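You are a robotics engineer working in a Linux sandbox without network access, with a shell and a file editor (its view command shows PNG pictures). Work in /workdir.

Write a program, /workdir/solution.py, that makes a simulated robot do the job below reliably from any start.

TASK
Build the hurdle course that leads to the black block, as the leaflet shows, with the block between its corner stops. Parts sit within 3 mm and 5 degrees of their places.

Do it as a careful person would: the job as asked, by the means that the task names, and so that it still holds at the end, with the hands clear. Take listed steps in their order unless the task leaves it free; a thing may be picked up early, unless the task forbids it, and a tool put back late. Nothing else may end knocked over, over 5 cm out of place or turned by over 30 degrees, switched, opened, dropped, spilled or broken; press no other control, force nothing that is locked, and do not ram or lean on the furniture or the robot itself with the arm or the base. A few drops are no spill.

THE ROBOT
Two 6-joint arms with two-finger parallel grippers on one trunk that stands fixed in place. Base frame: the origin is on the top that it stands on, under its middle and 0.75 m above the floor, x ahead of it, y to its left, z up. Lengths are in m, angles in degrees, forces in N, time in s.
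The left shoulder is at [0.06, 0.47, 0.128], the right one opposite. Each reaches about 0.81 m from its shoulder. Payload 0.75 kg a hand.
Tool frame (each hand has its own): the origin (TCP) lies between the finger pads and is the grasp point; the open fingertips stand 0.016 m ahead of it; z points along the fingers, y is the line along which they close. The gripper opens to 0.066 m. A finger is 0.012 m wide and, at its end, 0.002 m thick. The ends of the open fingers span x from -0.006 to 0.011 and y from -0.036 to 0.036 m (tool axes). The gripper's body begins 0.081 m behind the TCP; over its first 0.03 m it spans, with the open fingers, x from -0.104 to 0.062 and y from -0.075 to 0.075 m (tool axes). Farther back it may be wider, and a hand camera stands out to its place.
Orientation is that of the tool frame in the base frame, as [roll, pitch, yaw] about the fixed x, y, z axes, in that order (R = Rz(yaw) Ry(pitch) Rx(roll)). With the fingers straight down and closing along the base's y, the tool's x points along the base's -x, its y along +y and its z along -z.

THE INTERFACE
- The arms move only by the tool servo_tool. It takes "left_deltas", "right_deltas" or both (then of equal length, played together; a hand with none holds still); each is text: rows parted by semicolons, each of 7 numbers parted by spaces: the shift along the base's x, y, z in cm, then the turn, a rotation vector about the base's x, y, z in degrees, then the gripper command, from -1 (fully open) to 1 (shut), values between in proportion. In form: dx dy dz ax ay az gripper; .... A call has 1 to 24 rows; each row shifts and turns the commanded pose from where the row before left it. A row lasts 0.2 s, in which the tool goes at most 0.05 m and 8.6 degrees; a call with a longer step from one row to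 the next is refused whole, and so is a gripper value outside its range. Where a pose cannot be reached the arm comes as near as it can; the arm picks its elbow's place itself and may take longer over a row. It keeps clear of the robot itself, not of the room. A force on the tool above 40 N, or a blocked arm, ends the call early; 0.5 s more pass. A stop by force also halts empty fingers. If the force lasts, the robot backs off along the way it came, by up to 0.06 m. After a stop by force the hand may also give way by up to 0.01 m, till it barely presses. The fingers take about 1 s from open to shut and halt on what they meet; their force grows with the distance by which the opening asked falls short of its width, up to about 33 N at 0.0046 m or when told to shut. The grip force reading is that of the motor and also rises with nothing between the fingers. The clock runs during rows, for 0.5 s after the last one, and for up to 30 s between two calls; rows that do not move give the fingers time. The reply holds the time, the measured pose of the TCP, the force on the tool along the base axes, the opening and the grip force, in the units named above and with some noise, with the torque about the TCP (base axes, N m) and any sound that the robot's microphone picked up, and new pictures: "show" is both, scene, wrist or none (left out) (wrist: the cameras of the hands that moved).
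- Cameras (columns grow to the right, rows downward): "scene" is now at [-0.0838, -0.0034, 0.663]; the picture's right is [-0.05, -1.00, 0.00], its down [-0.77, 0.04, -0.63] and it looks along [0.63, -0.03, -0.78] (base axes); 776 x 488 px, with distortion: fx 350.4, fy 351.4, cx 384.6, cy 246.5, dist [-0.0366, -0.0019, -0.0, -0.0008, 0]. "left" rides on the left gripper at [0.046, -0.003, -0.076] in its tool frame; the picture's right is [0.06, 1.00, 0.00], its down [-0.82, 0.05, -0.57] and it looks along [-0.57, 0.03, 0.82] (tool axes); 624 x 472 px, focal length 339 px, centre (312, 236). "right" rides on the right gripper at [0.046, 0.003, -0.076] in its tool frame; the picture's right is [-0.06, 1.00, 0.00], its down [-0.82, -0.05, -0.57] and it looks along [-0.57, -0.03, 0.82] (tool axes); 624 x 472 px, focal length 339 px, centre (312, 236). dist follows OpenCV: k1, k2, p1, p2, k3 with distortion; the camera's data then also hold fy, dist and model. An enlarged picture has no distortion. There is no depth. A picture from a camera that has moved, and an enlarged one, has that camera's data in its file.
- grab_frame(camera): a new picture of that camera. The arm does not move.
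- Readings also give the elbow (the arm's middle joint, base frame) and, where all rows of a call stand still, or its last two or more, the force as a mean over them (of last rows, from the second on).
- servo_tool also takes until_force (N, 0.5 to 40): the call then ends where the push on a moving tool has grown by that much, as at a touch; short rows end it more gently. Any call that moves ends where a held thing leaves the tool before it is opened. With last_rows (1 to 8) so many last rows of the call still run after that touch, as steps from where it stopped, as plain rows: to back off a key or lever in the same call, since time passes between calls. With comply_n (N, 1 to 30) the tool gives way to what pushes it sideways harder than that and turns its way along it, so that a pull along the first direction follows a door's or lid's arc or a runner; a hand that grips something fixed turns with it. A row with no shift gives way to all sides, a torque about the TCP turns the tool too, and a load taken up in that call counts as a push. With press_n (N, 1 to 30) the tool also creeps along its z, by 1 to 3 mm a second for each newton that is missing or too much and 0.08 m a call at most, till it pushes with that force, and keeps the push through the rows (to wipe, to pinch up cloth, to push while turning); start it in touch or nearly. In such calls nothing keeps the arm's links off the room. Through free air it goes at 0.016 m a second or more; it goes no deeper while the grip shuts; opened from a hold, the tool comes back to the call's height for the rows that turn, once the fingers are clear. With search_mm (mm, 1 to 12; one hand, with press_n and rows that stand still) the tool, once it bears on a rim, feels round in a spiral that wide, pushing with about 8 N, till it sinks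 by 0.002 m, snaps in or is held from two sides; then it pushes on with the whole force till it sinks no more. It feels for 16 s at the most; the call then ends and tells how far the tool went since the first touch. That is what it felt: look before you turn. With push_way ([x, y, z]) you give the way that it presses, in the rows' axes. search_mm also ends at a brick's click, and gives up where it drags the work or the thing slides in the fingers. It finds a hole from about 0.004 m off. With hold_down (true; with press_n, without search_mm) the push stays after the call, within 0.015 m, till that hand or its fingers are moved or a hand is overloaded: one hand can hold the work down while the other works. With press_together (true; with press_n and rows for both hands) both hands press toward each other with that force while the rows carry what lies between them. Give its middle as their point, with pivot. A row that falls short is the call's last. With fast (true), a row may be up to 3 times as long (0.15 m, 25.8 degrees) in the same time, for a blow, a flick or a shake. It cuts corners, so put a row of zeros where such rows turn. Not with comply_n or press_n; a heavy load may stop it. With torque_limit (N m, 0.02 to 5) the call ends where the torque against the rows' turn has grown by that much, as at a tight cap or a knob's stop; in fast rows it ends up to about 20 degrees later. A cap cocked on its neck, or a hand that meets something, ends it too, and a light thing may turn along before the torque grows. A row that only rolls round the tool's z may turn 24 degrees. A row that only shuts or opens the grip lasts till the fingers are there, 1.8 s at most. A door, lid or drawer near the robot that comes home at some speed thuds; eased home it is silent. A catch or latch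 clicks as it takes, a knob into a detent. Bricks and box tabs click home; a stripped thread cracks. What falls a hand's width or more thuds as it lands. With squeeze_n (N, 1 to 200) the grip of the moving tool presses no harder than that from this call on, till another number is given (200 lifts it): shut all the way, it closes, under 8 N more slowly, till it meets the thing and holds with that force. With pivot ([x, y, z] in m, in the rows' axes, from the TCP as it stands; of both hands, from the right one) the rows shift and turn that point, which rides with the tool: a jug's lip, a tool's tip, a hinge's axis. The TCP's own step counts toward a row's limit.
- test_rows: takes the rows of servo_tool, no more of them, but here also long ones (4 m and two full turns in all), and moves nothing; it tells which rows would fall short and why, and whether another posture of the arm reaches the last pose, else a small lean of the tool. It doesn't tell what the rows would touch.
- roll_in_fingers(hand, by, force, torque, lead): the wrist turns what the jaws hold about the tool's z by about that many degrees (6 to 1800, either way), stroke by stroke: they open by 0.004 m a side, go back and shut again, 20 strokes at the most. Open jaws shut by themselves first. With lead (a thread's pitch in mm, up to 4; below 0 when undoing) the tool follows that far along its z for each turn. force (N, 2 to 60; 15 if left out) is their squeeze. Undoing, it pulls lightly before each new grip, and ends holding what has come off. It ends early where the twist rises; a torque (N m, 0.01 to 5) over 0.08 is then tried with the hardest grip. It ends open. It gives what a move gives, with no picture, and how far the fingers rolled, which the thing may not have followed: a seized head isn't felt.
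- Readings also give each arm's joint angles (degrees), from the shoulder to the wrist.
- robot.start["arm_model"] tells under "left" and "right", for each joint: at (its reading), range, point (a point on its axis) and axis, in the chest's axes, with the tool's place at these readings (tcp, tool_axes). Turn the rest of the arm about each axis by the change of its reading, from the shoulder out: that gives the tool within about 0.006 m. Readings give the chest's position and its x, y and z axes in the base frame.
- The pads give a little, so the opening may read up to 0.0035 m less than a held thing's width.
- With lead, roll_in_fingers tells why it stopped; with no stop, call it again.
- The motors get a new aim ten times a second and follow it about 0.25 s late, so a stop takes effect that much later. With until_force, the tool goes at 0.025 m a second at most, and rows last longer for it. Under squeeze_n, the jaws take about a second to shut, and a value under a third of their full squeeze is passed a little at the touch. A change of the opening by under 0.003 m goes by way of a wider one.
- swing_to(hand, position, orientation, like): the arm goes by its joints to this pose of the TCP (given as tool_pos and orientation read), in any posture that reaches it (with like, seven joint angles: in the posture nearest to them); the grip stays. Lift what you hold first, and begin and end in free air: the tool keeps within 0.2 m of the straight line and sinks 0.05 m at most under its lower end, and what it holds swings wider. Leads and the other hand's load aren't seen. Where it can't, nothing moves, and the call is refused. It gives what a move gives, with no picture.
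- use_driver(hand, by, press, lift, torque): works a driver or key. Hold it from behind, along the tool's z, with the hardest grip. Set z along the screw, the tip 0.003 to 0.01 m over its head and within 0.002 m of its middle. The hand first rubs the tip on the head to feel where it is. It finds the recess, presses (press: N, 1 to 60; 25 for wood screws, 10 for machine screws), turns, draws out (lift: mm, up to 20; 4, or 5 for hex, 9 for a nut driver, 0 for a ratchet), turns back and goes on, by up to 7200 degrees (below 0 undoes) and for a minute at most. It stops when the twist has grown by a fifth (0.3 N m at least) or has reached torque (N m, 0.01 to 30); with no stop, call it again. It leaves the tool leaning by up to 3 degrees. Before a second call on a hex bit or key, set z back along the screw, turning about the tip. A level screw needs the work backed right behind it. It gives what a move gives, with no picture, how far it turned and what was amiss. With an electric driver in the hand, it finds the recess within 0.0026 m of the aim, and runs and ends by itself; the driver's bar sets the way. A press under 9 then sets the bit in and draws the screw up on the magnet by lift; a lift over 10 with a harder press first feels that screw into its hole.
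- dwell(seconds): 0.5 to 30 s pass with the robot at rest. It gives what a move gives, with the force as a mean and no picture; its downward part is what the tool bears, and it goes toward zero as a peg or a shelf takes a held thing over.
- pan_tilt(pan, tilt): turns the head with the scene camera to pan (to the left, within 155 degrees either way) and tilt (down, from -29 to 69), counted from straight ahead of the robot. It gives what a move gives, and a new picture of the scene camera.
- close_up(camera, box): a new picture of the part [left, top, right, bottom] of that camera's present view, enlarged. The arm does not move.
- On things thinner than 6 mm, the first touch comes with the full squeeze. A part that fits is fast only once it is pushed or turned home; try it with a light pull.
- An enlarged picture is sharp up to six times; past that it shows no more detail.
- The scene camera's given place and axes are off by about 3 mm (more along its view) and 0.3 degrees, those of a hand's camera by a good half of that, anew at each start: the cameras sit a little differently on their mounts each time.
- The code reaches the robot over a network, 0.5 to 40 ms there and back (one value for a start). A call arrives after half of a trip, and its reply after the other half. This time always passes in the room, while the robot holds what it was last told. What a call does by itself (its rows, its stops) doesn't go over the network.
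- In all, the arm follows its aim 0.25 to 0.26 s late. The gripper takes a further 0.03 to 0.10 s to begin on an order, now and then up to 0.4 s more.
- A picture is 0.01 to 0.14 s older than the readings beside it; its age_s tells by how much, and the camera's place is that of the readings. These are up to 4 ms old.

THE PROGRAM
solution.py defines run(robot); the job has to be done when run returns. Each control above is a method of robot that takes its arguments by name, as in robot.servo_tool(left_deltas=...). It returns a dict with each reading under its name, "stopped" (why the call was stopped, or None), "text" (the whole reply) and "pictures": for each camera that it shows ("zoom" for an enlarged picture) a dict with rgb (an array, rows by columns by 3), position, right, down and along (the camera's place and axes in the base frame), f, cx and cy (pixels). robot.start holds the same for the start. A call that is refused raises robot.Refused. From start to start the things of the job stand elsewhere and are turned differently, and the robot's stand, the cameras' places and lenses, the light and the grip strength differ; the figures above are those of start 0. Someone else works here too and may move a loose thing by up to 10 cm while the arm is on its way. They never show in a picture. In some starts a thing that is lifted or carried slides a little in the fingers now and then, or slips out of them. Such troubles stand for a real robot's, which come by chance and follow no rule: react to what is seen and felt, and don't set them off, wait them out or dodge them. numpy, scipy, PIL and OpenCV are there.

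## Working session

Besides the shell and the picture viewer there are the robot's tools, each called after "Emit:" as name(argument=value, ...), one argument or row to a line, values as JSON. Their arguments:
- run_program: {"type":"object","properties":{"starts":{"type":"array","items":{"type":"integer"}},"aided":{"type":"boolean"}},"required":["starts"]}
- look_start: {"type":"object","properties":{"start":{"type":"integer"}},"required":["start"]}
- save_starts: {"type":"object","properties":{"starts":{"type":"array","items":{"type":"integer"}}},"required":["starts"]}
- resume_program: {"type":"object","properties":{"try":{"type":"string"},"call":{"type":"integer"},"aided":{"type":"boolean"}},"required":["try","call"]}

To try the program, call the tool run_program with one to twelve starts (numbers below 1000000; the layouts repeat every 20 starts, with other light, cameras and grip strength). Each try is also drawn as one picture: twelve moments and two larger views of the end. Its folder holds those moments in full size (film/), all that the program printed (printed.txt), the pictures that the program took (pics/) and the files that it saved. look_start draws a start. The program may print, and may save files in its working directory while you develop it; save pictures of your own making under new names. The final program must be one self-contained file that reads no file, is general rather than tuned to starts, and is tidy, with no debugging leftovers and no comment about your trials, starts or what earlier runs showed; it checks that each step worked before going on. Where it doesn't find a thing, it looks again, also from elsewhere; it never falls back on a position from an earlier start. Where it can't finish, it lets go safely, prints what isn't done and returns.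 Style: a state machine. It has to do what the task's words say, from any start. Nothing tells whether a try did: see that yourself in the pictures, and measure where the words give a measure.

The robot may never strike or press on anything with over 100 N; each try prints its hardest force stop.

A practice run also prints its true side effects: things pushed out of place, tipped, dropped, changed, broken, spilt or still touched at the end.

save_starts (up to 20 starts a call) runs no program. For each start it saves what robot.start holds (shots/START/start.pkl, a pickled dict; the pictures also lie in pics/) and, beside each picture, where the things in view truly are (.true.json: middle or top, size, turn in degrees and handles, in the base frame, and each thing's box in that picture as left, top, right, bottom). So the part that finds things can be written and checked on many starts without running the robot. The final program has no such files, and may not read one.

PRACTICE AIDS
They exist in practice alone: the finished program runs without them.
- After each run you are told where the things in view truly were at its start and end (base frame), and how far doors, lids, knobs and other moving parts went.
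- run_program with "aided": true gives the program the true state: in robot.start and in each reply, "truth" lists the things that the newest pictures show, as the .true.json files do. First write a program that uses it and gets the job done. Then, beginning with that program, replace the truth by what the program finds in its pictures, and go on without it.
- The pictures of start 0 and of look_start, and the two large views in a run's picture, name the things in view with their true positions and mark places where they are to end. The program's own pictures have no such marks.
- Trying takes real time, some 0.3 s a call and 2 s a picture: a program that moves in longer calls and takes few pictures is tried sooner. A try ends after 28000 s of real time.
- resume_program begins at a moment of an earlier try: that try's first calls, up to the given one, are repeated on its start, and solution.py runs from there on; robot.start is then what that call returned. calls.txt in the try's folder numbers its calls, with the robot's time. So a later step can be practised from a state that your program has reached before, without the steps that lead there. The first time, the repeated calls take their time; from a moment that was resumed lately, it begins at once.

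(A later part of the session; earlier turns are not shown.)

```bash
cd /workdir && cat src/g_job.py
```

```text
# ---------------------------------------------------------------- the job

class State(Enum):
    SET_UP = auto()
    CALIBRATE = auto()
    SURVEY = auto()
    EXAMINE = auto()
    CHOOSE = auto()
    SEARCH = auto()
    SHOVE = auto()
    INSPECT = auto()
    GRASP = auto()
    CARRY = auto()
    SEAT = auto()
    RELEASE = auto()
    VERIFY = auto()
    RECOVER = auto()
    FINISH = auto()
    DONE = auto()


# Shifts against and across the way of the first misses (mm), and turns (steps of the shape's twist).
SEAT_TRIALS = [(0, 0, 0), (0, 0, 0), (1, 0, 0), (0.5, 0, 1), (0.5, 0, -1), (0, 1.1, 0), (0, -1.1, 0), (0, 0, 0),
               (-1.1, 0, 0), (2, 0, 0), (0, 0, 2), (0, 0, -2), (1.4, 1.4, 0), (1.4, -1.4, 0), (0, 0, 0),
               (-1.4, 1.4, 0), (-1.4, -1.4, 0)]
SEARCH_POINTS = [(x, y, 0) for y in (-0.15, 0.15, -0.45, 0.45) for x in (-0.12, 0.12)]
TRIES_PER_STEP, TRIES_PER_GOAL, MOST_INTERRUPTIONS = 6, 5, 40


def parking_pose(side):
    way = 1 if side == 'left' else -1
    return pose((0.1, 0.72 * way, 0.28)) @ turn(2, (180 + 60 * way) * DEG) @ turn(0, np.pi)


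def looking_pose(arm, point, distance, slant, heading, lean):
    """The tool pose whose camera sees a point at a distance, slant off the fingers' direction."""
    rotation = turn(2, heading) @ turn(1, np.pi - lean)
    ray = rotation[:3, :3] @ (-np.sin(slant), 0, np.cos(slant))
    return shifted(rotation, point - ray * distance - apply(rotation, arm.mount[:3, 3]))


class Job:
    """The state machine. Each state's method does its step, checks it and returns the next state."""

    def __init__(self, robot):
        self.robot, self.world = robot, World(robot)
        self.arms = [Arm(robot, side) for side in SHOULDERS]
        self.rng = np.random.default_rng(1)
        self.tries, self.failed_tools, self.misses = Counter(), [], defaultdict(list)
        self.move = self.held = self.place = self.release_opening = None
        self.state = State.SET_UP

    def run(self):
        while self.state is not State.DONE:
            self.state = self.step()
        if not self.world.goals:
            print('Not done: the whole course, as its plate was not found.')
        for goal in self.world.goals:
            if not self.world.part_in(goal):
                print(f'Not done: {goal.name}.')

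    def step(self):
        try:
            return getattr(self, self.state.name.lower())()
        except (Interrupted, self.robot.Refused, ValueError, IndexError, cv2.error) as trouble:
            print(f'{self.state.name.capitalize()} was interrupted: {trouble}')
            if self.state in (State.INSPECT, State.GRASP):
                self.failed_tools.append(self.move.tool)
            return State.DONE if self.tried('interruption') > MOST_INTERRUPTIONS + 5 else State.RECOVER

    # ---- helpers

    @property
    def arm(self):
        return self.move.arm

    @property
    def kind(self):
        return self.move.part.kind

    def tried(self, what):
        """Counts one more try of something and tells how many there have been."""
        self.tries[what] += 1
        return self.tries[what]

    def travel(self, arm, tool, load=np.zeros((0, 3))):
        """Takes an arm to a tool pose over everything that is known to stand on the table."""
        end = arm.solve(tool)
        if abs(end - arm.joints).max() > 2 * DEG:
            cloud = np.vstack([BODY_CLOUD, finger_cloud(arm.opening), load])
            legs = find_path(arm, end, cloud, self.world.relief())
            if legs is None:
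                raise Interrupted('no free way')
            arm.follow(legs, FAST)

    def park(self, but=None):
        for arm in self.arms:
            if arm is not but:
                if arm.distance_to(parking_pose(arm.side)) > 0.04:
                    self.travel(arm, parking_pose(arm.side))
                if not arm.synced:
                    arm.swing(parking_pose(arm.side))

    def spread_fingers(self, arm, tool, least):
        """Opens the fingers, fully if there is room for that at a tool pose, so that they hide less."""
        roomy = self.world.relief().room(tool[None], finger_cloud(OPEN))[0] >= 3 * MM
        opening = OPEN if roomy else least
        if abs(arm.opening - opening) > 3 * MM:
            arm.set_opening(opening)

    def viewing_poses(self, arm, points, nearest, farthest):
        """Safe tool poses, spread over the arm's range, from which its camera sees one of the points."""
        uniform = self.rng.uniform
        tools = np.array([looking_pose(arm, self.rng.choice(points), uniform(nearest, farthest), uniform(18, 50) * DEG,
                                       uniform(-np.pi, np.pi), uniform(-25, 35) * DEG) for _ in range(1500)])
        able = within_limits(arm.solve(tools)) & within_limits(arm.solve(shifted(tools, 0.03 * UP)))
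        tools = tools[able & (tools[:, 2, 3] < 0.24) & (arm.crowding(tools) == 0)][:400]
        cloud, relief = np.vstack([BODY_CLOUD, finger_cloud(OPEN)]), self.world.relief()
        for shift in np.array([(0, 0, -45), (20, 20, -20), (20, -20, -20), (-20, 20, -20), (-20, -20, -20)]) * MM:
            tools = tools[relief.room(shifted(tools, shift), cloud) == Relief.MARGINS[-1]]
        return tools

    def hover_over(self, point, nearest, farthest):
        """Takes the arm that gets the nearest and steepest clear view of a point there; None if neither can."""
        found = []
        solids = [(solid, inverse(frame)) for solid, frame in self.world.solids()
                  if solid.depth(apply(inverse(frame), point)) < -12 * MM]
        for arm in self.arms:
            for tool in self.viewing_poses(arm, [point], nearest, farthest)[:60]:
                eye = apply(tool, arm.mount[:3, 3])
                if all(solid.pierced(apply(into, eye), apply(into, [point]), 5 * MM)[0] > 1 for solid, into in solids):
                    found.append((angle_between(eye - point, UP) + np.linalg.norm(eye - point) / nearest, arm, tool))
        if not found:
            return None
        _, arm, tool = min(found, key=lambda entry: entry[0])
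        self.park(but=arm)
        self.travel(arm, tool)
        self.spread_fingers(arm, tool, arm.opening)
        return arm

    def close_view(self, arm, part, spread=1.0):
        return arm.look(part.centre, part.kind.shape.size * spread + 12 * MM, self.world.solids(without=part))

    def learn(self, arm, least):
        """Measures the hand camera's pose on the plate and, if enough marks show, refines the arm's model."""
        view, doubt = arm.look(screens=self.world.solids()[1:]), arm.camera_doubt()
        if doubt[:3].max() > 0.4 * DEG or doubt[3:].max() > 2 * MM:
            view.frame = search_camera(view, self.world.plate, np.repeat([doubt[:3].max(), doubt[3:].max()], 3), self.rng)
        sighting = sight_plate([view], self.world.plate, doubt * 3)
        if sighting.match > 0.6 and sighting.count > least:
            arm.learn(sighting)

    # ---- getting ready

    def set_up(self):
        """Draws the arms in, turns them aside and looks the table over."""
        for arm in self.arms:
            parked = joints_of(inverse(arm.shoulder) @ parking_pose(arm.side))
            arm.swing(arm.shoulder @ tool_of(np.r_[arm.reading[0], parked[1:]]))
            arm.swing(parking_pose(arm.side))
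        if not any(self.world.turn_head(pan, tilt) for pan, tilt in ((0, 52), (0, 62), (25, 50), (-25, 50), (0, 40))):
            return State.DONE
        self.world.survey()
        return State.CALIBRATE

    def calibrate(self):
        """Shows the plate to each hand's camera from the poses that tell the most about its arm."""
        points = apply(self.world.plate, self.rng.uniform((-0.03, -0.1, PLATE_TOP), (0.03, 0.1, PLATE_TOP), (50, 3)))
        for arm in self.arms:
            self.park(but=arm)
            tools = self.viewing_poses(arm, points, 0.17, 0.42)
            while len(tools) and len(arm.sightings) < 9 and self.tried(('calibration', arm.side)) < 20:
                cameras, slopes = arm.camera_slopes(arm.solve(tools))
                distances = np.linalg.norm(cameras[:, :3, 3] - self.world.plate[:3, 3], axis=1)
                slopes = slopes / MODEL_NOISE[:, None] / np.maximum(1, distances / 0.25)[:, None, None] ** 2
                gain = np.linalg.slogdet(np.eye(6) + slopes @ arm.doubt @ np.swapaxes(slopes, 1, 2))[1]
                gain -= 0.3 * abs(arm.solve(tools) - arm.joints).max(1)
                if not arm.sightings:
                    gain = -abs(distances - 0.25) - abs(cameras[:, 2, 2] + 0.95)
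                self.travel(arm, tools[gain.argmax()])
                tools = np.delete(tools, gain.argmax(), 0)
                self.learn(arm, 60)
        self.tried('calibrated')
        if min(len(arm.sightings) for arm in self.arms) < 4:
            print('The hand cameras could not be calibrated on the plate.')
            return State.FINISH
        return State.SURVEY

    # ---- deciding

    def survey(self):
        self.park()
        self.world.survey()
        return State.EXAMINE

    def examine(self):
        """Looks down from a hand at the parts that have been seen from one side only."""
        parts = [part for part in self.world.parts if not part.examined]
        if not parts:
            return State.CHOOSE
        first = min(parts, key=lambda part: part.centre[1])
        arm = self.hover_over(first.centre, 0.22, 0.34)
        view = arm and arm.look(screens=self.world.fixtures)
        for part in parts if arm else []:
            ray = view.eye - part.centre
            plain = view.shows(apply(part.frame, part.kind.shape.cloud), border=30).mean() > 0.8
            if part is first or (plain and angle_between(ray, UP) < 40 * DEG and np.linalg.norm(ray) < 0.38):
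                part.examined = self.world.remeasure(part, self.close_view(arm, part, 1.5))
        first.examined = True
        return State.EXAMINE

    def aversion(self, arm, tools):
        """Extra cost for grasps like those that have failed."""
        costs = np.zeros(tools.shape[:-2])
        for failed in self.failed_tools:
            costs += 2.0 * ((np.linalg.norm(tools[..., :3, 3] - failed[:3, 3], axis=-1) < 12 * MM)
                            & turned_alike(tools, failed, 25 * DEG))
        return costs

    def choose(self):
        goals = self.world.open_goals()
        if not goals:
            return State.VERIFY
        allowed = TRIES_PER_STEP + TRIES_PER_GOAL * sum(goal.step == goals[0].step for goal in self.world.goals)
        if self.tried(('step', goals[0].step)) > allowed:
            return State.FINISH
        searched = self.tries['search', goals[0].step]
        self.move = plan(self.world, self.arms, self.world.loose_parts([goals[0].kind]), goals, self.aversion)
        if self.move is None and searched:
            self.move = plan_clearing(self.world, self.arms, goals, self.aversion)
        self.tries['look'] = self.tries['carry'] = 0
        return State.INSPECT if self.move else State.SHOVE if searched else State.SEARCH

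    def search(self):
        """Looks from the hands: at the parts that seem impossible to take, and all over the table for missing ones."""
        goal = self.world.open_goals()[0]
        kind = goal.kind
        self.tries.update([('search', goal.step), ('step', goal.step)])
        for part in self.world.loose_parts([kind]):
            arm = self.hover_over(part.centre, 0.13, 0.26)
            if arm and not self.world.remeasure(part, self.close_view(arm, part)):
                self.world.parts.remove(part)
        for point in SEARCH_POINTS:
            if self.world.missing(kind):
                arm = self.hover_over(apply(self.world.plate, point + self.rng.uniform(-0.05, 0.05, 3) * (1, 1, 0)), 0.28, 0.4)
                if arm:
                    self.world.gather(arm.look(), arm.look)
        return State.EXAMINE

    def shove(self):
        """Pushes a part that can't be taken where it lies into the open."""
        parts = self.world.loose_parts([self.world.open_goals()[0].kind])
        shove = min(filter(None, (plan_shove(self.world, self.arms, part) for part in parts)),
                    key=lambda shove: shove.cost, default=None)
        if shove is None:
            return State.SEARCH
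        arm = shove.arm
        self.park(but=arm)
        arm.set_opening(3 * MM)
        self.travel(arm, backed(shove.start, 50 * MM))
        for distance in (35 * MM, 25 * MM):
            arm.glide(backed(shove.start, distance))
        arm.settle(backed(shove.start, 25 * MM), (1.3 * MM, 2 * MM))
        arm.glide(shove.start, free=False)
        arm.glide(shove.end, GENTLE, free=False)
        arm.glide(backed(shove.end, 50 * MM), free=False)
        return self.forget(shove.part)

    # ---- taking a part

    def inspect(self):
        """Hovers over the part, measures it with the hand's camera and plans the grasp anew."""
        arm, part, here = self.arm, self.move.part, self.move.tool
        hover = backed(here, self.kind.grasps.backs[self.move.grasp])
        self.park(but=arm)
        self.spread_fingers(arm, hover, self.move.opening)
        self.travel(arm, hover)
        if not self.world.remeasure(part, self.close_view(arm, part)):
            print(f'The {self.kind.name} is not where it was.')
            return self.forget(part)
        if part not in self.world.loose_parts():
            return State.CHOOSE

        def aversion(other, tools):
            return self.aversion(other, tools) + 1.0 * ~turned_alike(tools, here, 15 * DEG) + 2.0 * (other is not arm)

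        move = cheapest_move(part, self.arms, self.move.places, self.world.relief(without=part), aversion)
        if move is None or move.cost > self.move.cost + 3 or self.tried('look') > 4:
            return State.CHOOSE
        self.move, step = move, difference(here, move.tool)
        close = move.arm is arm and np.linalg.norm(step[:3]) < 22 * DEG and np.linalg.norm(step[3:]) < 12 * MM
        return State.GRASP if close else State.INSPECT

    def forget(self, part):
        """Clears the view, so that a part whose pose is in doubt is looked for anew."""
        self.park()
        self.world.parts.remove(part)
        return State.SURVEY

    def grasp(self):
        arm, move, grasps = self.arm, self.move, self.kind.grasps
        width, back = grasps.widths[move.grasp], grasps.backs[move.grasp]
        arm.grip = float(np.clip(1 - 2 * move.opening / OPEN, -1, 1))
        for distance in (back - 8 * MM, back - 18 * MM):
            arm.glide(backed(move.tool, distance))
        arm.settle(backed(move.tool, back - 18 * MM), (1.3 * MM, 2 * MM))
        arm.glide(move.tool, free=False)
        if arm.distance_to(move.tool) < 7 * MM:
            arm.settle(move.tool, (1.2 * MM, 1.2 * MM))
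        if arm.distance_to(move.tool) < 4.5 * MM:
            arm.set_opening(0)
        if not width - 5 * MM < arm.opening < width + 2.5 * MM:
            print(f'The fingers did not get hold of the {self.kind.name}.')
            self.failed_tools.append(move.tool)
            arm.set_opening(move.opening)
            arm.glide(backed(arm.tool, back), free=False)
            return self.forget(move.part)
        self.held = self.squared_up(inverse(arm.tool) @ move.part.frame)
        self.world.parts.remove(move.part)
        arm.glide(shifted(arm.tool, LIFT * UP), GENTLE, free=False)
        return State.CARRY

    def squared_up(self, held):
        """A part's pose in the tool frame after the fingers have centred it and lined it up with their pads."""
        planned = inverse(self.move.tool) @ self.move.part.frame
        pivot = inverse(planned)[:3, 3]
        return nudged(planned, difference(planned, held, pivot) * (0, 1, 0, 1, 0, 1), pivot)

    @property
    def foot(self):
        """The middle of the held part's lower end, in the tool frame."""
        return apply(self.held, (0, 0, -PEG_LENGTH if PEG in self.kind.shape.solids else 0))

    def holds(self):
        return self.held is not None and self.arm.opening > 5 * MM

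    def measure_held(self):
        """Updates where the part sits in the hand, from the hand's camera and the head's."""
        if not self.holds():
            raise Interrupted(f'the {self.kind.name} slipped out')
        arm, shape = self.arm, self.kind.shape
        centre = apply(arm.tool @ self.held, shape.centre)
        views = near, far = arm.look(centre, shape.size + 7 * MM), self.world.look_at(centre, shape.size * 1.2)
        into = inverse(arm.tool)
        fingers = hand_solids(np.eye(4), arm.opening + 3.7 * MM)
        around = [(solid, into @ frame) for solid, frame in self.world.solids()]
        near.frame, near.screens, near.slack = arm.mount, fingers[:2] + around, 0.1 * MM
        far.frame, far.screens, far.slack = into @ far.frame, fingers + around + arm.link_solids(into), 1.0 * MM
        fit = fit_held(self.kind, self.held, views)
        if fit.match > 0.45:
            self.held = fit.frame

    # ---- putting it down

    def carry(self):
        """Picks the best place for the part as it is held and takes it there."""
        arm, kind, part = self.arm, self.kind, self.move.part
        self.measure_held()
        relief, tool = self.world.relief(), inverse(self.held)
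        grasp = Grasps(backed(tool[None], 2 * MM), kind.grasps.widths[[self.move.grasp]],
                       np.array([grasp_back(kind.shape, tool) - 2 * MM]), np.zeros(1))

        def best_of(places):
            costs = place_costs(arm, kind, grasp, places, relief)[:, 0]
            return places[costs.argmin()] if np.isfinite(costs).any() else None

        place = best_of(self.move.places) if self.tried('carry') <= 3 else None
        if place is None:
            place = best_of(waystations(self.world, relief, part, self.arms)) or Place(part.frame, 0.0, None, part.frame)
        frames = place.frame @ np.array(kind.symmetries)
        costs, openings = rate(arm, grasp, frames, relief)
        twin = costs[0].argmin()
        self.place = Place(frames[twin], 0.0, place.goal, place.settled)
        self.release_opening = max(openings[0, twin], grasp.widths[0] + 7 * MM)
        self.travel(arm, shifted(self.place.frame @ tool, LIFT * UP), apply(self.held, kind.shape.cloud))
        return State.SEAT

    def aim(self):
        """The tool pose, as the arm's model counts, that puts the part in its place."""
        arm = self.arm
        self.measure_held()
        target = self.place.frame @ inverse(self.held)
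        if self.place.goal:
            view = arm.look(screens=self.world.solids()[1:] + Part(self.kind, arm.tool @ self.held).solids)
            sighting = sight_plate([view], self.world.plate, np.repeat([0.15 * DEG, 0.8 * MM], 3), (6, 4, 2, 2))
            if sighting.match > 0.5 and sighting.count > 8:
                target = view.frame @ inverse(sighting.frame) @ target
        return target

    def next_trial(self, target):
        """The tool pose to try, which strays the more from the target the more often the goal was missed."""
        misses = self.misses[self.place.goal.name]
        against, across, turns = SEAT_TRIALS[len(misses) % len(SEAT_TRIALS)]
        x, y = -sum(misses[:2], np.zeros(2))
        shift = apply(turn(2, np.arctan2(y, x)), (against * MM, across * MM, 0))
        return nudged(target, np.r_[0, 0, turns * (self.kind.shape.twist or DEG), shift], self.foot)

    def push_home(self, target):
        """Lowers the part in one steady way, as the joints follow best then; tells whether it went all the way in."""
        arm, sinks, foot = self.arm, self.kind.sinks, self.foot
        for clearance in (12 * MM, 7 * MM, 3 * MM):
            arm.glide(shifted(target, (sinks + clearance) * UP))
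        arm.settle(shifted(target, (sinks + 3 * MM) * UP), (0.8 * MM, 2 * MM), foot)
        arm.glide(shifted(target, -1.5 * MM * UP), GENTLE, free=False)
        for push in (3 * MM, 5 * MM):
            x, y, height = difference(target, arm.tool, foot)[3:]
            if 1.5 * MM < height < sinks - 4 * MM and np.hypot(x, y) < 4 * MM:
                arm.glide(shifted(target, (x, y, -push)), GENTLE, free=False)
        x, y, height = difference(target, arm.tool, foot)[3:]
        return height < 3 * MM and np.hypot(x, y) < 4 * MM

    def may_let_go(self, target):
        """Whether a part that went in is still straight in the fingers and, if it is a bar, midway on its posts."""
        before = self.held
        lengthwise = difference(target, self.arm.tool, self.foot)[3:] @ self.place.frame[:3, 0]
        self.measure_held()
        straight = angle_between(before[:3, 2], self.held[:3, 2]) < 10 * DEG
        return straight and (self.kind is not BAR or abs(lengthwise) < 1.2 * MM)

    def seat(self):
        """Sets the part down on a free spot, or into its goal, feeling round that if it doesn't go in."""
        arm, shape, planned = self.arm, self.kind.shape, self.held
        for _ in SEAT_TRIALS:
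            target = self.aim()
            slid = difference(planned, self.held, shape.centre)
            if (np.linalg.norm(slid[:3]) > 9 * DEG or np.linalg.norm(slid[3:]) > 6 * MM) and self.tries['carry'] < 8:
                return State.CARRY
            if not self.place.goal:
                for clearance in (12 * MM, 4 * MM):
                    arm.glide(shifted(target, clearance * UP))
                arm.glide(target, GENTLE, free=False)
                return State.RELEASE
            if self.push_home(self.next_trial(target)) and self.may_let_go(target):
                return State.RELEASE
            self.misses[self.place.goal.name].append(difference(target, arm.tool, self.foot)[3:5])
            arm.glide(shifted(arm.tool, 12 * MM * UP), GENTLE, free=False)
            arm.glide(shifted(target, (self.kind.sinks + 17 * MM) * UP))
        print(f'The {self.place.goal.name} did not go in.')
        self.tries['carry'] += 3
        return State.CARRY

    def release(self):
        arm, kind, place = self.arm, self.kind, self.place
        back = grasp_back(kind.shape, inverse(self.held))
        part, self.held = Part(kind, place.frame if place.goal else place.settled), None
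        self.world.parts.append(part)
        arm.set_opening(self.release_opening)
        arm.glide(backed(arm.tool, back), free=False)
        self.spread_fingers(arm, arm.tool, arm.opening)
        if place.goal:
            self.learn(arm, 15)
            self.check(arm, part, place.goal)
        elif not self.world.remeasure(part, self.close_view(arm, part)):
            return self.forget(part)
        return State.SURVEY

    def check(self, arm, part, goal):
        """Looks from a hand whether a part sits in its goal, and notes it if not."""
        fit = self.world.fit_seated(part, self.close_view(arm, part), SEATED_DOUBT)
        if fit.counts.sum() > 20 and (fit.match < 0.5 or not sits_in(goal, fit.frame)):
            print(f'The {goal.name} does not sit right.')
            part.frame = fit.frame
            if fit.match < 0.5:
                self.forget(part)

    # ---- ending

    def verify(self):
        """Takes a close look at each part of the course, and a second one from a hand where it seems off."""
        if self.tried('verification') > 3:
            return State.FINISH
        self.park()
        doubtful = []
        for goal in self.world.goals:
            part = self.world.part_in(goal)
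            view = self.world.look_at(part.centre, part.kind.shape.size * 1.2, self.world.solids(without=part))
            fit = self.world.fit_seated(part, view, SEATED_DOUBT * (0.4, 0.4, 0.4, 1, 1, 0.2))
            if fit.counts.sum() > 20 and (fit.match < 0.5 or not sits_in(goal, fit.frame)):
                doubtful.append((part, goal))
        for part, goal in doubtful:
            arm = self.hover_over(part.centre, 0.13, 0.26)
            if arm:
                self.learn(arm, 15)
                self.check(arm, part, goal)
        return State.SURVEY if self.world.open_goals() else State.FINISH

    def recover(self):
        """After an interruption: gets the hands clear and goes on with the part that is held, if any."""
        for arm in self.arms:
            if arm.command is None:
                arm.regain()
        if not self.holds():
            self.held = None
        for arm in self.arms:
            carrying = self.held is not None and arm is self.arm
            if not carrying and arm.grip == 1:
                arm.set_opening(arm.opening + 14 * MM)
            if arm.tool[2, 3] < 0.2:
                arm.back_off(25 * MM * (UP if carrying else -arm.tool[:3, 2]))
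        if self.held is not None and (self.tries['carry'] > 6 or self.tries['interruption'] > MOST_INTERRUPTIONS):
            return self.put_down()
        if self.tries['interruption'] > MOST_INTERRUPTIONS:
            return State.FINISH
        if self.held is not None:
            return State.CARRY
        return State.SURVEY if self.tries['calibrated'] else State.CALIBRATE if self.world.floors else State.SET_UP

    def put_down(self):
        """Lowers the part that is held onto whatever lies under it."""
        arm, frame = self.arm, self.arm.tool @ self.held
        points = np.vstack([apply(frame, self.kind.shape.cloud), apply(arm.tool, finger_cloud(arm.opening)),
                            apply(arm.tool, BODY_CLOUD)])
        drop = (points[:, 2] - self.world.relief().heights_under(points)).min() - MM
        frame = shifted(frame, -drop * UP)
        self.place, self.release_opening = Place(frame, 0.0, None, frame), arm.opening + 10 * MM
        arm.glide(frame @ inverse(self.held), free=False)
        return State.RELEASE

    def finish(self):
        self.park()
        return State.DONE


def run(robot):
    Job(robot).run()
```

```bash
cd /workdir && cat src/e_world.py
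```

```text
# ---------------------------------------------------------------- what stands on the table

FLAT_DOUBT = np.r_[1e-4, 1e-4, 0.05, 0.01, 0.01, 1e-5]
SEATED_DOUBT = np.r_[0.05, 0.05, 0.1, 0.003, 0.003, 0.003]
HELD_DOUBT = np.r_[0.7 * DEG, 4 * DEG, 0.7 * DEG, 2 * MM, 0.8 * MM, 2 * MM]


@dataclass(eq=False)
class Part:
    """A part that has been found, with the close view that showed it. One view alone can mislead."""
    kind: Kind
    frame: np.ndarray
    view: View = None
    examined: bool = True

    @property
    def centre(self):
        return apply(self.frame, self.kind.shape.centre)

    @property
    def solids(self):
        return [(solid, self.frame) for solid in self.kind.shape.solids]


def gap_between(one, other):
    """The distance between two parts, seen from above."""
    first, second = (apply(part.frame, part.kind.shape.cloud)[:, :2] for part in (one, other))
    return cKDTree(first).query(second)[0].min()


def sits_in(goal, frame):
    """Whether a measured pose is that of a goal. Sockets, stops and grooves leave no play but upward
    and along a bar, so more error of measurement is allowed in the other directions."""
    shape, twins = goal.kind.shape, goal.frame @ np.array(goal.kind.symmetries)
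    x, y, z = (apply(inverse(goal.frame) @ frame, shape.centre) - shape.centre) / MM
    if abs(x) > (1.9 if goal.kind is BAR else 4) or abs(y) > 4 or not -5 < z < 2:
        return False
    if shape.axis is None:
        return turned_alike(twins, frame, 4.5 * DEG).any()
    return min(angle_between(frame[:3, shape.axis], twin[:3, shape.axis]) for twin in twins) < 4.5 * DEG


class Relief:
    """A height map of the obstacles, widened by a few margins, on a grid of millimetres."""
    CORNER, CELLS = np.array([-0.3, -1.0]), (1200, 2000)
    MARGINS = np.array([0, 1.5, 3, 6, 12]) * MM
    OVERHEAD = np.array([0.8, 1.2, 1.6, 9]) * MM
    LEVEL = 0.1 * MM

    def __init__(self, solids):
        self.heights = np.zeros(self.CELLS, np.uint16)
        for solid, frame in solids:
            self.draw(solid, frame)
        self.maps = [self.heights]
        for radius in (2, 1, 3, 6):
            disc = np.uint8(np.hypot(*np.mgrid[-radius:radius + 1, -radius:radius + 1]) < radius + 0.2)
            self.maps.append(cv2.dilate(self.maps[-1], disc if radius > 1 else np.ones((3, 3), np.uint8)))

    def draw(self, solid, frame):
        corners = (apply(frame, solid.points)[:, :2] - self.CORNER) / MM
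        low = np.clip(corners.min(0) - 3, 0, self.CELLS).astype(int)
        high = np.clip(corners.max(0) + 4, 0, self.CELLS).astype(int)
        x, y = (np.arange(low[k], high[k], dtype=np.float32) * MM + self.CORNER[k] for k in (0, 1))
        top, bottom = np.full((len(x), len(y)), 6.0, np.float32), np.full((len(x), len(y)), -6.0, np.float32)
        for a, b, c, d in solid.planes @ inverse(frame):
            level = (solid.radius * 0.7 - d - a * x[:, None] - b * y) / (c if abs(c) > 1e-6 else 1e-6)
            if c > -1e-6:
                top = np.minimum(top, level)
            else:
                bottom = np.maximum(bottom, level)
        window = self.heights[low[0]:high[0], low[1]:high[1]]
        np.maximum(window, (np.where(top > bottom, top, 0).clip(0) / self.LEVEL + 0.5).astype(np.uint16), out=window)

    def cells(self, points):
        cells = ((points[..., :2] - self.CORNER.astype(np.float32)) / np.float32(MM) + 0.5).astype(np.int32)
        return cells[..., 0].clip(0, self.CELLS[0] - 1) * self.CELLS[1] + cells[..., 1].clip(0, self.CELLS[1] - 1)

    def heights_under(self, points):
        return self.maps[2].ravel()[self.cells(points)] * self.LEVEL

    def room_of(self, points):
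        """The widest margin that each set of points (sets, points, 3) keeps; zero if it touches."""
        levels = np.full(len(points), len(self.OVERHEAD))
        cells, heights = self.cells(points).ravel(), points[..., 2].ravel()
        near = np.arange(len(cells))
        for level in reversed(range(len(self.OVERHEAD))):
            near = near[heights[near] < self.maps[level + 1].ravel()[cells[near]] * self.LEVEL + self.OVERHEAD[level]]
            levels[near // points.shape[1]] = level
        return self.MARGINS[levels]

    def room(self, frames, cloud):
        frames = frames.astype(np.float32)
        return self.room_of(cloud.astype(np.float32) @ np.swapaxes(frames[:, :3, :3], 1, 2) + frames[:, None, :3, 3])


def resting_doubt(kind, frame, height=4 * MM):
    """How far a guessed pose of a loose part may be off; upright parts stand straight."""
    tilt = 0.04 if kind is BAR else 0.005 if frame[2, 2] > 0.995 else 0.12
    return np.r_[tilt, tilt, 0.2, 0.01, 0.01, height]


def unsteadiness(kind, frame):
    """How unlikely a part is to stay in a pose, 0 to 1."""
    ups = (frame @ np.array(kind.symmetries))[:, 2, :3]
    return ramp(np.arccos(min((ups @ np.array(kind.rests).T).max(), 1)), 20 * DEG, 15 * DEG)


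def overlap(shape, frame, view):
    """How well the posed shape's silhouette covers its colour in a view, 0 to 1."""
    return match_silhouettes(shape, view, [frame], view.colour(shape.colour), 0)[0][0]


def fit_again(part, guess, view):
    """Fits a part to a new view, and to its first one too if it hasn't moved since; gives the fit's merit with it."""
    shape, sigma, reaches = part.kind.shape, resting_doubt(part.kind, guess, MM), (6, *WIDE_REACHES)
    alone = both = fit_part(shape, guess, [view], sigma, reaches)
    if part.view is not None and alone.match > 0.3:
        both = fit_part(shape, guess, [view, part.view], sigma, reaches)
    agree = both.matches[0] > alone.match - 0.12 and both.matches[-1] > 0.45
    fit = both if agree else alone
    return alone.match + both.match + overlap(shape, alone.frame, view) - 0.5 * unsteadiness(part.kind, fit.frame), fit


def fit_alike(kind, guess, views, sigma, reaches=WIDE_REACHES):
    """The fit from a guess, unless a pose that looks much like it fits clearly better."""
    fits = [fit_part(kind.shape, guess @ like, views, sigma, reaches) for like in kind.lookalikes]
    return max(fits, key=lambda fit: fit.match + 0.04 * (fit is fits[0]))


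def fit_held(kind, held, views):
    """The pose of a part between the fingers. It counts as having slid or swung only where that fits clearly better."""
    def best_of(fits, lead):
        return max(fits, key=lambda fit: fit.match * fit.hits.sum() ** 0.3 * (lead if fit is fits[0] else 1))

    shape = kind.shape
    fit = best_of([fit_part(shape, held, views, HELD_DOUBT, reaches) for reaches in (FINE_REACHES, WIDE_REACHES)], 1.1)
    if fit.match < 0.7:
        guesses = [nudged(held, np.r_[0, tilt * DEG, 0, x * MM, 0, z * MM], inverse(held)[:3, 3])
                   for tilt in (-25, -12, 0, 12, 25) for x in (-7, 0, 7) for z in (-6, 0, 6, 12)]
        fit = best_of([fit] + [fit_part(shape, guess, views, HELD_DOUBT * (1, 2, 1, 2, 1, 2)) for guess in guesses], 1.2)
    if kind is CONE:
        return best_of([fit_part(shape, fit.frame @ turn(2, twist * DEG), views, HELD_DOUBT / 2, FINE_REACHES)
                        for twist in (0, 15, -15, 30, -30, 45)], 1.04)
    return fit_alike(kind, fit.frame, views, HELD_DOUBT, FINE_REACHES)


class World:
    """The plate, the fixtures and the parts, as the head camera finds them."""
    RANGE = 0.66
    ROBOT = [(Solid(np.vstack([round_points([(0, 65)], 12), round_points([(450, 40)], 12) - (0.08, 0, 0)])), pose((0.01, 0, 0)))]
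    ROBOT += [(Solid(round_points([(0, 112), (25, 112), (135, 60)], 12)), pose((x, y, 0))) for x, y, _ in SHOULDERS.values()]

    def __init__(self, robot):
        self.robot = robot
        self.plate = self.picture = self.camera = self.white = None
        self.floors, self.fixtures, self.parts, self.goals = [], [], [], []

    def solids(self, without=None):
        return self.floors + self.fixtures + [entry for part in self.parts if part is not without for entry in part.solids]

    def relief(self, without=None):
        """The obstacles; a part that hasn't been examined counts as all that it might be."""
        cube = box_points((-1.5, -1.5, -1.5), (1.5, 1.5, 1.5))
        return Relief(self.solids(without) + [(Solid(cube * part.kind.shape.size), pose(part.centre))
                                              for part in self.parts if not part.examined and part is not without])

    def floor_under(self, points):
        """The height of the table, board or plate under each point, or of the socket or notch there."""
        heights = np.zeros(len(points))
        for solid, frame in self.floors:
            local = apply(inverse(frame), points)[:, :2]
            inside = (abs(local - solid.centre[:2]) < np.ptp(solid.points[:, :2], axis=0) / 2 - MM).all(1)
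            depth = 3 * MM if solid in RACKS else 0 if solid.size > 0.1 else HOLDER_DEPTH
            heights[inside] = np.maximum(heights[inside], solid.points[:, 2].max() - depth)
        return heights

    def settled(self, shape, frame, way=UP):
        """The pose moved along a direction until the shape rests on what is under it."""
        for _ in range(3):
            points = apply(frame, shape.cloud)
            frame = shifted(frame, -way / way[2] * (points[:, 2] - self.floor_under(points)).min())
        return frame

    # ---- pictures of the head camera

    def look_at(self, point, half_width, screens=()):
        picture = enlarged(self.robot, 'scene', self.picture, self.camera, point, half_width)
        return View(picture, self.camera, self.white, screens, 1.2 * MM)

    def overview(self):
        """The head camera's whole view without distortion, with sharper enlargements of the table set in."""
        picture, scale = self.picture, 2.3
        plain = self.robot.grab_frame(camera='scene')['pictures']['scene']['rgb']
        lens = np.array([[picture['f'], 0, picture['cx'] - 0.5], [0, picture['fy'], picture['cy'] - 0.5], [0, 0, 1]])
        focal, size = picture['f'] * scale, (np.array(plain.shape[1::-1]) * scale).astype(int)
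        ideal = np.array([[focal, 0, size[0] / 2 - 0.5], [0, focal, size[1] / 2 - 0.5], [0, 0, 1]])
        grid = cv2.initUndistortRectifyMap(lens, np.array(picture['dist'], float), None, ideal, tuple(size), cv2.CV_32FC1)
        whole = View({'rgb': cv2.remap(plain, *grid, cv2.INTER_LINEAR), 'f': focal, 'cx': size[0] / 2, 'cy': size[1] / 2},
                     self.camera, self.white)
        for y in (0.42, -0.42, 0.0):
            tile = self.look_at(np.array([0.35, y, 0]), 0.235)
            ratio = focal / tile.focal
            warp = np.c_[np.eye(2) * ratio, whole.middle - tile.middle * ratio]
            cv2.warpAffine(tile.rgb, warp, tuple(size), whole.rgb, cv2.INTER_LINEAR, cv2.BORDER_TRANSPARENT)
        return whole

    # ---- the things that stay

    def turn_head(self, pan, tilt):
        """Turns the head and calibrates its camera on the plate; False if it doesn't see the plate."""
        self.picture = self.robot.pan_tilt(pan=pan, tilt=tilt)['pictures']['scene']
        self.camera, self.white = told_pose(self.picture), white_of(self.picture)
        camera = self.find_plate(self.overview())
        if camera is not None:
            self.camera = camera
        return camera is not None

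    def find_plate(self, view):
        """Finds the plate by its marks; gives the head camera's pose as they show it, or None."""
        cell = 2 * MM
        ground = np.moveaxis(np.mgrid[-0.1:0.8:cell, -0.7:0.7:cell, PLATE_TOP:1], 0, -1)[:, :, 0]
        dark = cv2.GaussianBlur(sample(darkness(view, 25), view.project(ground)), (0, 0), 0.8)
        probes, weights = mark_probes()
        found = []
        for yaw in np.arange(0, 360, 2) * DEG:
            stencil = np.zeros((181, 181), np.float32)
            np.add.at(stencil, tuple(np.round(apply(turn(2, yaw), probes)[:, :2] / cell + 90).astype(int).T), weights)
            _, score, _, (column, row) = cv2.minMaxLoc(cv2.matchTemplate(dark, stencil, cv2.TM_CCORR))
            found.append((score, pose((*ground[row + 90, column + 90, :2], 0)) @ turn(2, yaw)))
        plate = max(found, key=lambda entry: entry[0])[1]
        views = [self.look_at(apply(plate, (0, y, PLATE_TOP)), 0.1) for y in (-0.085, 0.085)]
        sighting = sight_plate(views, plate, np.r_[np.full(3, 0.03), np.full(3, 0.02)], (14, 10, 6, 4, 2, 2))
        if sighting.match < (0.35 if self.goals else 0.6) or sighting.count < 80:
            return None
        seen = self.camera @ inverse(sighting.frame) @ plate
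        self.plate = pose((*seen[:2, 3], 0)) @ turn(2, np.arctan2(seen[1, 0], seen[0, 0]))
        self.goals = course_goals(self.plate)
        return self.plate @ inverse(plate) @ sighting.frame

    def plate_stays(self, view):
        """Whether the plate's marks show where they are expected."""
        seen, found, ends, normals = mark_edges(view.behind(self.solids()[1:]), self.plate, 3)
        gaps = abs(((ends - view.project(apply(self.plate, MARK_POINTS))) * normals).sum(1))
        return (found & (gaps < 1.2)).sum() >= 0.4 * seen.sum()

    def find_upright(self, shape, view, mask, area, yaws):
        """The best place for a big upright thing within an area (low x, high x, low y, high y) of the plate's frame."""
        seeds = [self.plate @ pose((x, y, 0)) for x in np.arange(*area[:2], 0.08) for y in np.arange(*area[2:], 0.08)]
        found = [(0.0, None)]
        for seed in seeds:
            if sample(mask, view.project(apply(seed, shape.cloud[::7]))).mean() > 0.3:
                found.append(match_silhouettes(shape, view, [seed @ turn(2, yaw * DEG) for yaw in yaws], mask, 0.06)[0])
        score, frame = max(found, key=lambda entry: entry[0])
        if score < 0.45:
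            return None
        frame = match_silhouettes(shape, view, [frame @ turn(2, yaw * DEG) for yaw in range(-6, 7, 2)], mask, 0.02)[0][1]
        return fit_part(shape, frame, [view], FLAT_DOUBT, (12, 8, 5, 3, 2)).frame

    def find_fixtures(self, view):
        """Finds the kit boards with their holders, and the things that stand at the back."""
        self.floors, self.fixtures = [(PLATE.solids[0], self.plate)], list(self.ROBOT)
        view = view.behind(self.floors)
        filled = cv2.morphologyEx(view.colour('wood'), cv2.MORPH_CLOSE, np.ones((35, 35), np.uint8))

        def blackness(fittings, frame):
            return sum(sample(view.colour('black'), view.project(apply(frame, (solid.points + solid.centre) / 2))).mean()
                       - 0.3 for solid in fittings.solids)

        for side in (-1, 1):
            board = self.find_upright(BOARD, view, filled, (-0.12, 0.17, *sorted((side * 0.2, side * 0.5))), range(-45, 45, 9))
            if board is None:
                continue
            fittings, board = max(itertools.product(FITTINGS, board @ quarter_turns(4)), key=lambda entry: blackness(*entry))
            close = self.look_at(board[:3, 3], 0.12)
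            close.slack = 0.1 * MM
            board = fit_part(fittings, board, [close], FLAT_DOUBT / 2, (8, 6, 4, 3, 2, 1.5)).frame
            self.floors += [(solid, board) for solid in BOARD.solids + fittings.solids]
            filled *= 1 - silhouette(BOARD, board, view)
        for shape, mask, yaws in ((CARTON, filled, (-12, 0, 12)), (LEAFLET, view.colour('paper'), (-12, 0, 12)),
                                  (BOTTLE, view.colour('crimson'), (0,))):
            frame = self.find_upright(shape, view, mask, (0.12, 0.45, -0.65, 0.65), yaws)
            if frame is not None:
                self.fixtures += [(solid, frame) for solid in shape.solids]

    # ---- the parts

    def lying_guesses(self, kind, view, point):
        """All resting poses of a kind that put its centre where a view shows a point."""
        pixel, guesses = view.project(point), []
        floor = self.floor_under(view.ground(pixel, 0.02)[None])[0]
        for frame in kind.resting_turns:
            centre = apply(frame, kind.shape.centre)
            guesses.append(shifted(frame, view.ground(pixel, floor + centre[2] - kind.shape.lowest(frame)) - centre))
        return guesses

    def likely_poses(self, kind, view, point, wander):
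        """Resting poses, unlike each other, that look like what a view shows near a point."""
        shape, frames = kind.shape, []
        for score, frame in match_silhouettes(shape, view, self.lying_guesses(kind, view, point),
                                              view.colour(shape.colour), wander):
            twins = frame @ np.array(kind.symmetries)
            if score > 0.3 and sum(abs(other[2, 2] - frame[2, 2]) < 0.01 for other in frames) < 6:
                if not any(turned_alike(twins, other, 1.5 * kind.yaw_step * DEG).any() for other in frames):
                    frames.append(frame)
        return [self.settled(shape, frame, unit(view.eye - point)) for frame in frames[:14]]

    def identify(self, kind, view, point):
        """The part of a kind that a view shows near a point, or None."""
        fits = [fit_part(kind.shape, guess, [view], resting_doubt(kind, guess))
                for guess in self.likely_poses(kind, view, point, 0.012)]
        fits = [fit for fit in fits if fit.match > 0.42 and fit.hits.sum() >= 15]
        if not fits:
            return None
        frame = max(fits, key=lambda fit: fit.match + overlap(kind.shape, fit.frame, view)
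                    - 0.3 * unsteadiness(kind, fit.frame)).frame
        return Part(kind, self.settled(kind.shape, frame, unit(view.eye - point)), view, examined=False)

    def mask_out(self, view, kind, but=None):
        """Takes the known parts of a kind out of a view's colour map."""
        for part in self.parts:
            if part.kind is kind and part is not but:
                view.colour(kind.shape.colour)[silhouette(kind.shape, part.frame, view) > 0] = 0

    def remeasure(self, part, view):
        """Refines a part's pose with a close view from the hand; False if that doesn't show the part."""
        kind, shape = part.kind, part.kind.shape
        self.mask_out(view, kind, but=part)
        frame = self.settled(shape, part.frame, unit(view.eye - part.centre))
        if abs(frame[2, 3] - part.frame[2, 3]) > 4 * MM:
            frame = part.frame
        found = [fit_again(part, frame @ like, view) for like in kind.lookalikes]
        if found[0][1].matches[0] < 0.8 or not part.examined:
            guesses = self.likely_poses(kind, view, part.centre, max(0.02, shape.size / 2))
            found += [fit_again(part, guess, view) for guess in guesses]
        _, fit = max(found, key=lambda entry: entry[0] + 0.05 * (entry is found[0]))
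        if fit.matches[0] < 0.45 or fit.hits[0] < 20:
            return False
        part.frame = fit.frame
        return True

    def unexplained(self, kind, view):
        """Points of the kind's colour in a view, with their extent, that no known thing accounts for; biggest first."""
        shape = kind.shape
        known = np.zeros((view.height, view.width), np.uint8)
        for part in self.parts:
            if part.kind is kind:
                known |= silhouette(shape, part.frame, view)
        mask = view.colour(shape.colour) * (1 - cv2.dilate(known, np.ones((7, 7), np.uint8)))
        thin = np.ones((13, 13) if kind is BLOCK else (3, 3), np.uint8)
        _, _, boxes, middles = cv2.connectedComponentsWithStats(cv2.morphologyEx(np.uint8(mask > 0.5), cv2.MORPH_OPEN, thin))
        spots = []
        for box, middle in sorted(zip(boxes[1:], middles[1:]), key=lambda entry: -entry[0][4]):
            point = view.ground(middle, 0.02)
            scale = view.scale_at(point)
            least = 0.0025 if kind is BLOCK else 0.00006
            if least < box[4] / scale ** 2 < 0.03 and np.linalg.norm(point - self.plate[:3, 3]) < self.RANGE:
                spots.append((point, max(box[2:4]) / scale))
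        return mask, spots

    def find_part(self, kind, view, look_at):
        """Finds one more part of a kind in a wide view, takes a close look at it and adds it."""
        mask, spots = self.unexplained(kind, view)
        view = view.behind(self.fixtures)
        for point, extent in spots:
            wander = kind.shape.size if kind is BAR else max(extent / 2, 0.01)
            score, frame = match_silhouettes(kind.shape, view, self.lying_guesses(kind, view, point), mask, wander)[0]
            centre = apply(frame, kind.shape.centre)
            if score > 0.3 and view.shows(apply(frame, kind.shape.cloud)).mean() > 0.3:
                close = look_at(centre, kind.shape.size * 1.2, self.solids())
                self.mask_out(close, kind)
                part = self.identify(kind, close, centre)
                if part:
                    self.parts.append(part)
                    return True
        return False

    def coverage(self, part, view):
        """The share of a part's visible bulk that has its colour in a view (None if it is hidden)."""
        shape = part.kind.shape
        points = np.vstack([solid.centre + (solid.points - solid.centre) * share for share in (0.3, 0.6)
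                            for solid in shape.solids if solid.coloured and solid is not PEG])
        points = apply(part.frame, points)
        seen = view.behind(self.fixtures + [entry for other in self.parts if other is not part
                                            for entry in other.solids]).shows(points, margin=2.5 * MM)
        return sample(view.colour(shape.colour), view.project(points[seen])).mean() if seen.mean() > 0.2 else None

    def fit_seated(self, part, view, sigma):
        """Fits a part of the course to a close view; which way a post's groove runs doesn't show under a bar."""
        if any(other.kind is BAR and gap_between(part, other) < 3 * MM for other in self.parts):
            return fit_part(part.kind.shape, part.frame, [view], sigma)
        return fit_alike(part.kind, part.frame, [view], sigma)

    def find_seated(self, goal, view, look_at):
        """Adds the part that sits in or close to a goal, if a wide view shows one there."""
        part, shape = Part(goal.kind, goal.frame), goal.kind.shape
        if (self.coverage(part, view) or 0) > 0.35:
            close = look_at(part.centre, shape.size * 1.2, self.solids())
            fit = self.fit_seated(part, close, np.r_[0.02, 0.02, 0.1, 0.004, 0.004, 0.0005])
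            if fit.match > 0.55:
                self.parts.append(Part(goal.kind, goal.frame if sits_in(goal, fit.frame) else fit.frame, close))

    def gather(self, view, look_at):
        """Looks in a wide view for the parts that are missing; look_at takes a close view with the same camera."""
        for kind in sorted(KINDS, key=lambda kind: -kind.shape.size * (kind is not BAR)):
            for goal in self.goals:
                if goal.kind is kind and self.missing(kind) and not self.part_in(goal):
                    self.find_seated(goal, view, look_at)
            while self.missing(kind) and self.find_part(kind, view, look_at):
                pass

    def survey(self):
        """With the head camera: forgets the parts that are gone and looks for all that are missing."""
        view = self.overview()
        gone = [part for part in self.parts for share in [self.coverage(part, view)] if share is not None and share < 0.6]
        self.parts = [part for part in self.parts if part not in gone]
        moved = not self.plate_stays(view) and self.find_plate(view) is not None
        if moved or len(gone) > 1 or not self.floors:
            self.find_fixtures(view)
        self.gather(view, self.look_at)

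    # ---- the state of the course

    def missing(self, kind):
        return sum(part.kind is kind for part in self.parts) < kind.count

    def part_in(self, goal):
        """The known part that sits in a goal, or None."""
        return next((part for part in self.parts if part.kind is goal.kind and sits_in(goal, part.frame)), None)

    def open_goals(self):
        """The goals of the leaflet's first unfinished step."""
        left = [goal for goal in self.goals if not self.part_in(goal)]
        return [goal for goal in left if goal.step == left[0].step]

    def loose_parts(self, kinds=KINDS):
        seated = [self.part_in(goal) for goal in self.goals]
        return [part for part in self.parts if part.kind in kinds and part not in seated]
```

```bash
cd /workdir && cat w/t23.py w/s.sh w/l.sh w/ed.py w/build.py; cat w/off.py; wc -l w/dev.py
```

```text
exec(open('/workdir/w/off.py').read())
J=load(sys.argv[1]); world=W=J.world; arms=J.arms
print([ (np.round(f[:3,3]/MM), round(np.arctan2(f[1,0],f[0,0])/DEG,1)) for s,f in W.fixtures[3:]])
for part in W.loose_parts():
    kind=part.kind
    relief, crowded = world.relief(without=part), world.relief()
    points = apply(part.frame, kind.shape.cloud)
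    longest = np.linalg.eigh(np.cov(points[:, :2].T))[1][:, 1]
    base = pose((*part.centre[:2], points[:, 2].min().clip(0))) @ turn(2, np.arctan2(longest[1], longest[0]))
    for track, distance in itertools.product(base @ quarter_turns(4), (0.025, 0.05, 0.09)):
        shifts = np.linspace(0.012, distance, 6)[:, None] * track[:3, 0]
        frames = np.array([shifted(part.frame, shift) for shift in shifts])
        room=relief.room(shifted(frames, 3 * MM * UP), kind.shape.cloud)
        taking = min((rate(arm, kind.grasps, frames[-1] @ np.array(kind.symmetries), relief)[0].min(1) + kind.grasps.costs).min() for arm in arms)
        poses = shoving_poses(apply(inverse(track), points))
        print(track[:2,0],distance,room/MM,taking,[((rate(arm, poses, track[None], crowded)[0][:, 0] + poses.costs).min().round(1),rate(arm, poses, np.array([shifted(track, shift) for shift in shifts]), relief)[0].max(1).min().round(1)) for arm in arms])
    t=time.time(); s=plan_shove(W,J.arms,part)
    print(part.kind.name,part.centre/MM,s and (s.cost,s.arm.side,s.start[:3,3]/MM,s.end[:3,3]/MM,s.start[:3,0],s.start[:3,2]),time.time()-t)
#!/bin/bash
python /workdir/w/sum.py $1 | sed -E 's/ chk ([01]\.[0-9]+) \[[0-9]+\] rot\[[^]]*\] mm\[[^]]*\]/ \1/g' | cut -c1-260 | grep -v -E "^[0-9]+ [a-z ]+ [lr] c[0-9.]+ w[0-9]+ l[0-9]+: -> [a-z0-9 ]+ P (1.00|0.9[0-9])$"
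#!/bin/bash
awk -v a=$2 -v b=$3 '{n=substr($0,2,4)+0} n>=a && n<=b' /workdir/runs/$1*/log.txt | grep -v -E "  sight|SURVEY -> EX|EXAMINE ->|== done|  learn" | cut -c1-${4:-190}
def edit(p,pairs):
    p='/workdir/'+p; s=open(p).read()
    for a,b in pairs:
        assert s.count(a)>=1,(p,a)
        s=s.replace(a,b)
    open(p,'w').write(s)
def between(p,a,b,new):
    p='/workdir/'+p; s=open(p).read(); i=s.index(a); j=s.index(b,i) if b else len(s)
    open(p,'w').write(s[:i]+new+s[j:])
import sys,glob
src=[open(f).read().strip('\n') for f in sorted(glob.glob('/workdir/src/*.py'))]
text='\n\n\n'.join(src)+'\n'
open('/workdir/w/core.py','w').write(text)
if len(sys.argv)>1 and sys.argv[1]=='final': open('/workdir/solution.py','w').write(text)
elif len(sys.argv)>1: open('/workdir/solution.py','w').write(text+'\n\n'+open(f'/workdir/w/{sys.argv[1]}.py').read())
print(len(text.splitlines()),'lines')
import sys,os,glob,json,pickle,types
sys.path.insert(0,'/workdir/w')
_s=open('/workdir/w/core.py').read()+open('/workdir/w/dev.py').read()
exec(compile(_s,'/workdir/solution.py','exec'))
class _R:
    class Refused(Exception): pass
    n=0; truth=[]; calls=[]
REC=_R(); LOGF=sys.stdout; T0=time.time(); print=_print
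def load(path):
    global JOB
    d=pickle.load(open(path,'rb')); REC.start=d['start']; JOB=thaw(d['job'],{}); return JOB
def pic(path):
    p=json.load(open(path[:-4]+'.json')); p['rgb']=cv2.imread(path)[:,:,::-1].copy(); return p
def hand_view(arm,path):
    p=pic(path); arm.reading=joints_of(inverse(arm.shoulder)@told_pose(p)@inverse(arm.told_mount))
    return View(p,arm.tool@arm.mount,arm.white,hand_solids(arm.tool,OPEN)[:2])
def pic_files(d):
    calls=pickle.load(open(d+'/calls.pkl','rb'))['calls']; F=sorted(glob.glob(d+'/pics/*.png'),key=lambda f:int(f.split('/')[-1].split('_')[0]))[3:]
    return dict(zip([c[0] for c in calls if c[1] in('close_up','grab_frame','pan_tilt')],F))
167 w/dev.py
```

```bash
cd /workdir && python w/build.py dev && ls runs/019_start75/ runs/019_start75/st | tail -30 && time python w/t23.py runs/019_start75/st/0693_CHOOSE.pkl
```

```text
2316 lines
0410_CARRY.pkl
0413_SEAT.pkl
0434_CHOOSE.pkl
0442_CARRY.pkl
0445_SEAT.pkl
0466_CHOOSE.pkl
0473_CARRY.pkl
0476_SEAT.pkl
0499_CHOOSE.pkl
0511_CARRY.pkl
0514_SEAT.pkl
0535_CHOOSE.pkl
0546_CARRY.pkl
0550_SEAT.pkl
0565_CHOOSE.pkl
0577_CARRY.pkl
0580_SEAT.pkl
0600_CHOOSE.pkl
0610_CARRY.pkl
0613_SEAT.pkl
0635_CHOOSE.pkl
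0644_CARRY.pkl
0648_SEAT.pkl
0685_CHOOSE.pkl
0689_CHOOSE.pkl
0693_CHOOSE.pkl
0695_CHOOSE.pkl
0697_CHOOSE.pkl
0699_CHOOSE.pkl
0701_CHOOSE.pkl
[(array([573., -16.,  -0.]), np.float64(1.1)), (array([573., -16.,  -0.]), np.float64(1.1)), (array([541., 410.,   0.]), np.float64(1.6)), (array([ 646., -410.,   -0.]), np.float64(23.2))]
[-1.   -0.09] 0.025 [0. 0. 0. 0. 0. 0.] inf [(np.float64(inf), np.float64(inf)), (np.float64(1.0), np.float64(2.7))]
[-1.   -0.09] 0.05 [0. 0. 0. 0. 0. 0.] 11.01726691197158 [(np.float64(inf), np.float64(inf)), (np.float64(1.0), np.float64(3.5))]
[-1.   -0.09] 0.09 [0. 0. 0. 0. 0. 0.] 3.3611357222020293 [(np.float64(inf), np.float64(inf)), (np.float64(1.0), np.float64(inf))]
[ 0.09 -1.  ] 0.025 [0. 0. 0. 0. 0. 0.] inf [(np.float64(inf), np.float64(inf)), (np.float64(inf), np.float64(inf))]
[ 0.09 -1.  ] 0.05 [0. 0. 0. 0. 0. 0.] inf [(np.float64(inf), np.float64(inf)), (np.float64(inf), np.float64(inf))]
[ 0.09 -1.  ] 0.09 [0. 0. 0. 0. 0. 0.] inf [(np.float64(inf), np.float64(inf)), (np.float64(inf), np.float64(inf))]
[1.   0.09] 0.025 [0. 0. 0. 0. 0. 0.] 6.708605676054269 [(np.float64(inf), np.float64(inf)), (np.float64(inf), np.float64(inf))]
[1.   0.09] 0.05 [0. 0. 0. 0. 0. 0.] 3.364875554553801 [(np.float64(inf), np.float64(inf)), (np.float64(inf), np.float64(inf))]
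[1.   0.09] 0.09 [0. 0. 0. 0. 0. 0.] 1.2679296715394797 [(np.float64(inf), np.float64(inf)), (np.float64(inf), np.float64(inf))]
[-0.09  1.  ] 0.025 [0. 0. 0. 0. 0. 0.] inf [(np.float64(inf), np.float64(inf)), (np.float64(inf), np.float64(inf))]
[-0.09  1.  ] 0.05 [0. 0. 0. 0. 0. 0.] inf [(np.float64(inf), np.float64(inf)), (np.float64(inf), np.float64(inf))]
[-0.09  1.  ] 0.09 [0. 0. 0. 0. 0. 0.] inf [(np.float64(inf), np.float64(inf)), (np.float64(inf), np.float64(inf))]
bar [ 356.77 -125.95    6.56] None 0.0826270580291748
real	0m13.307s
user	0m11.958s
sys	0m0.889s
```

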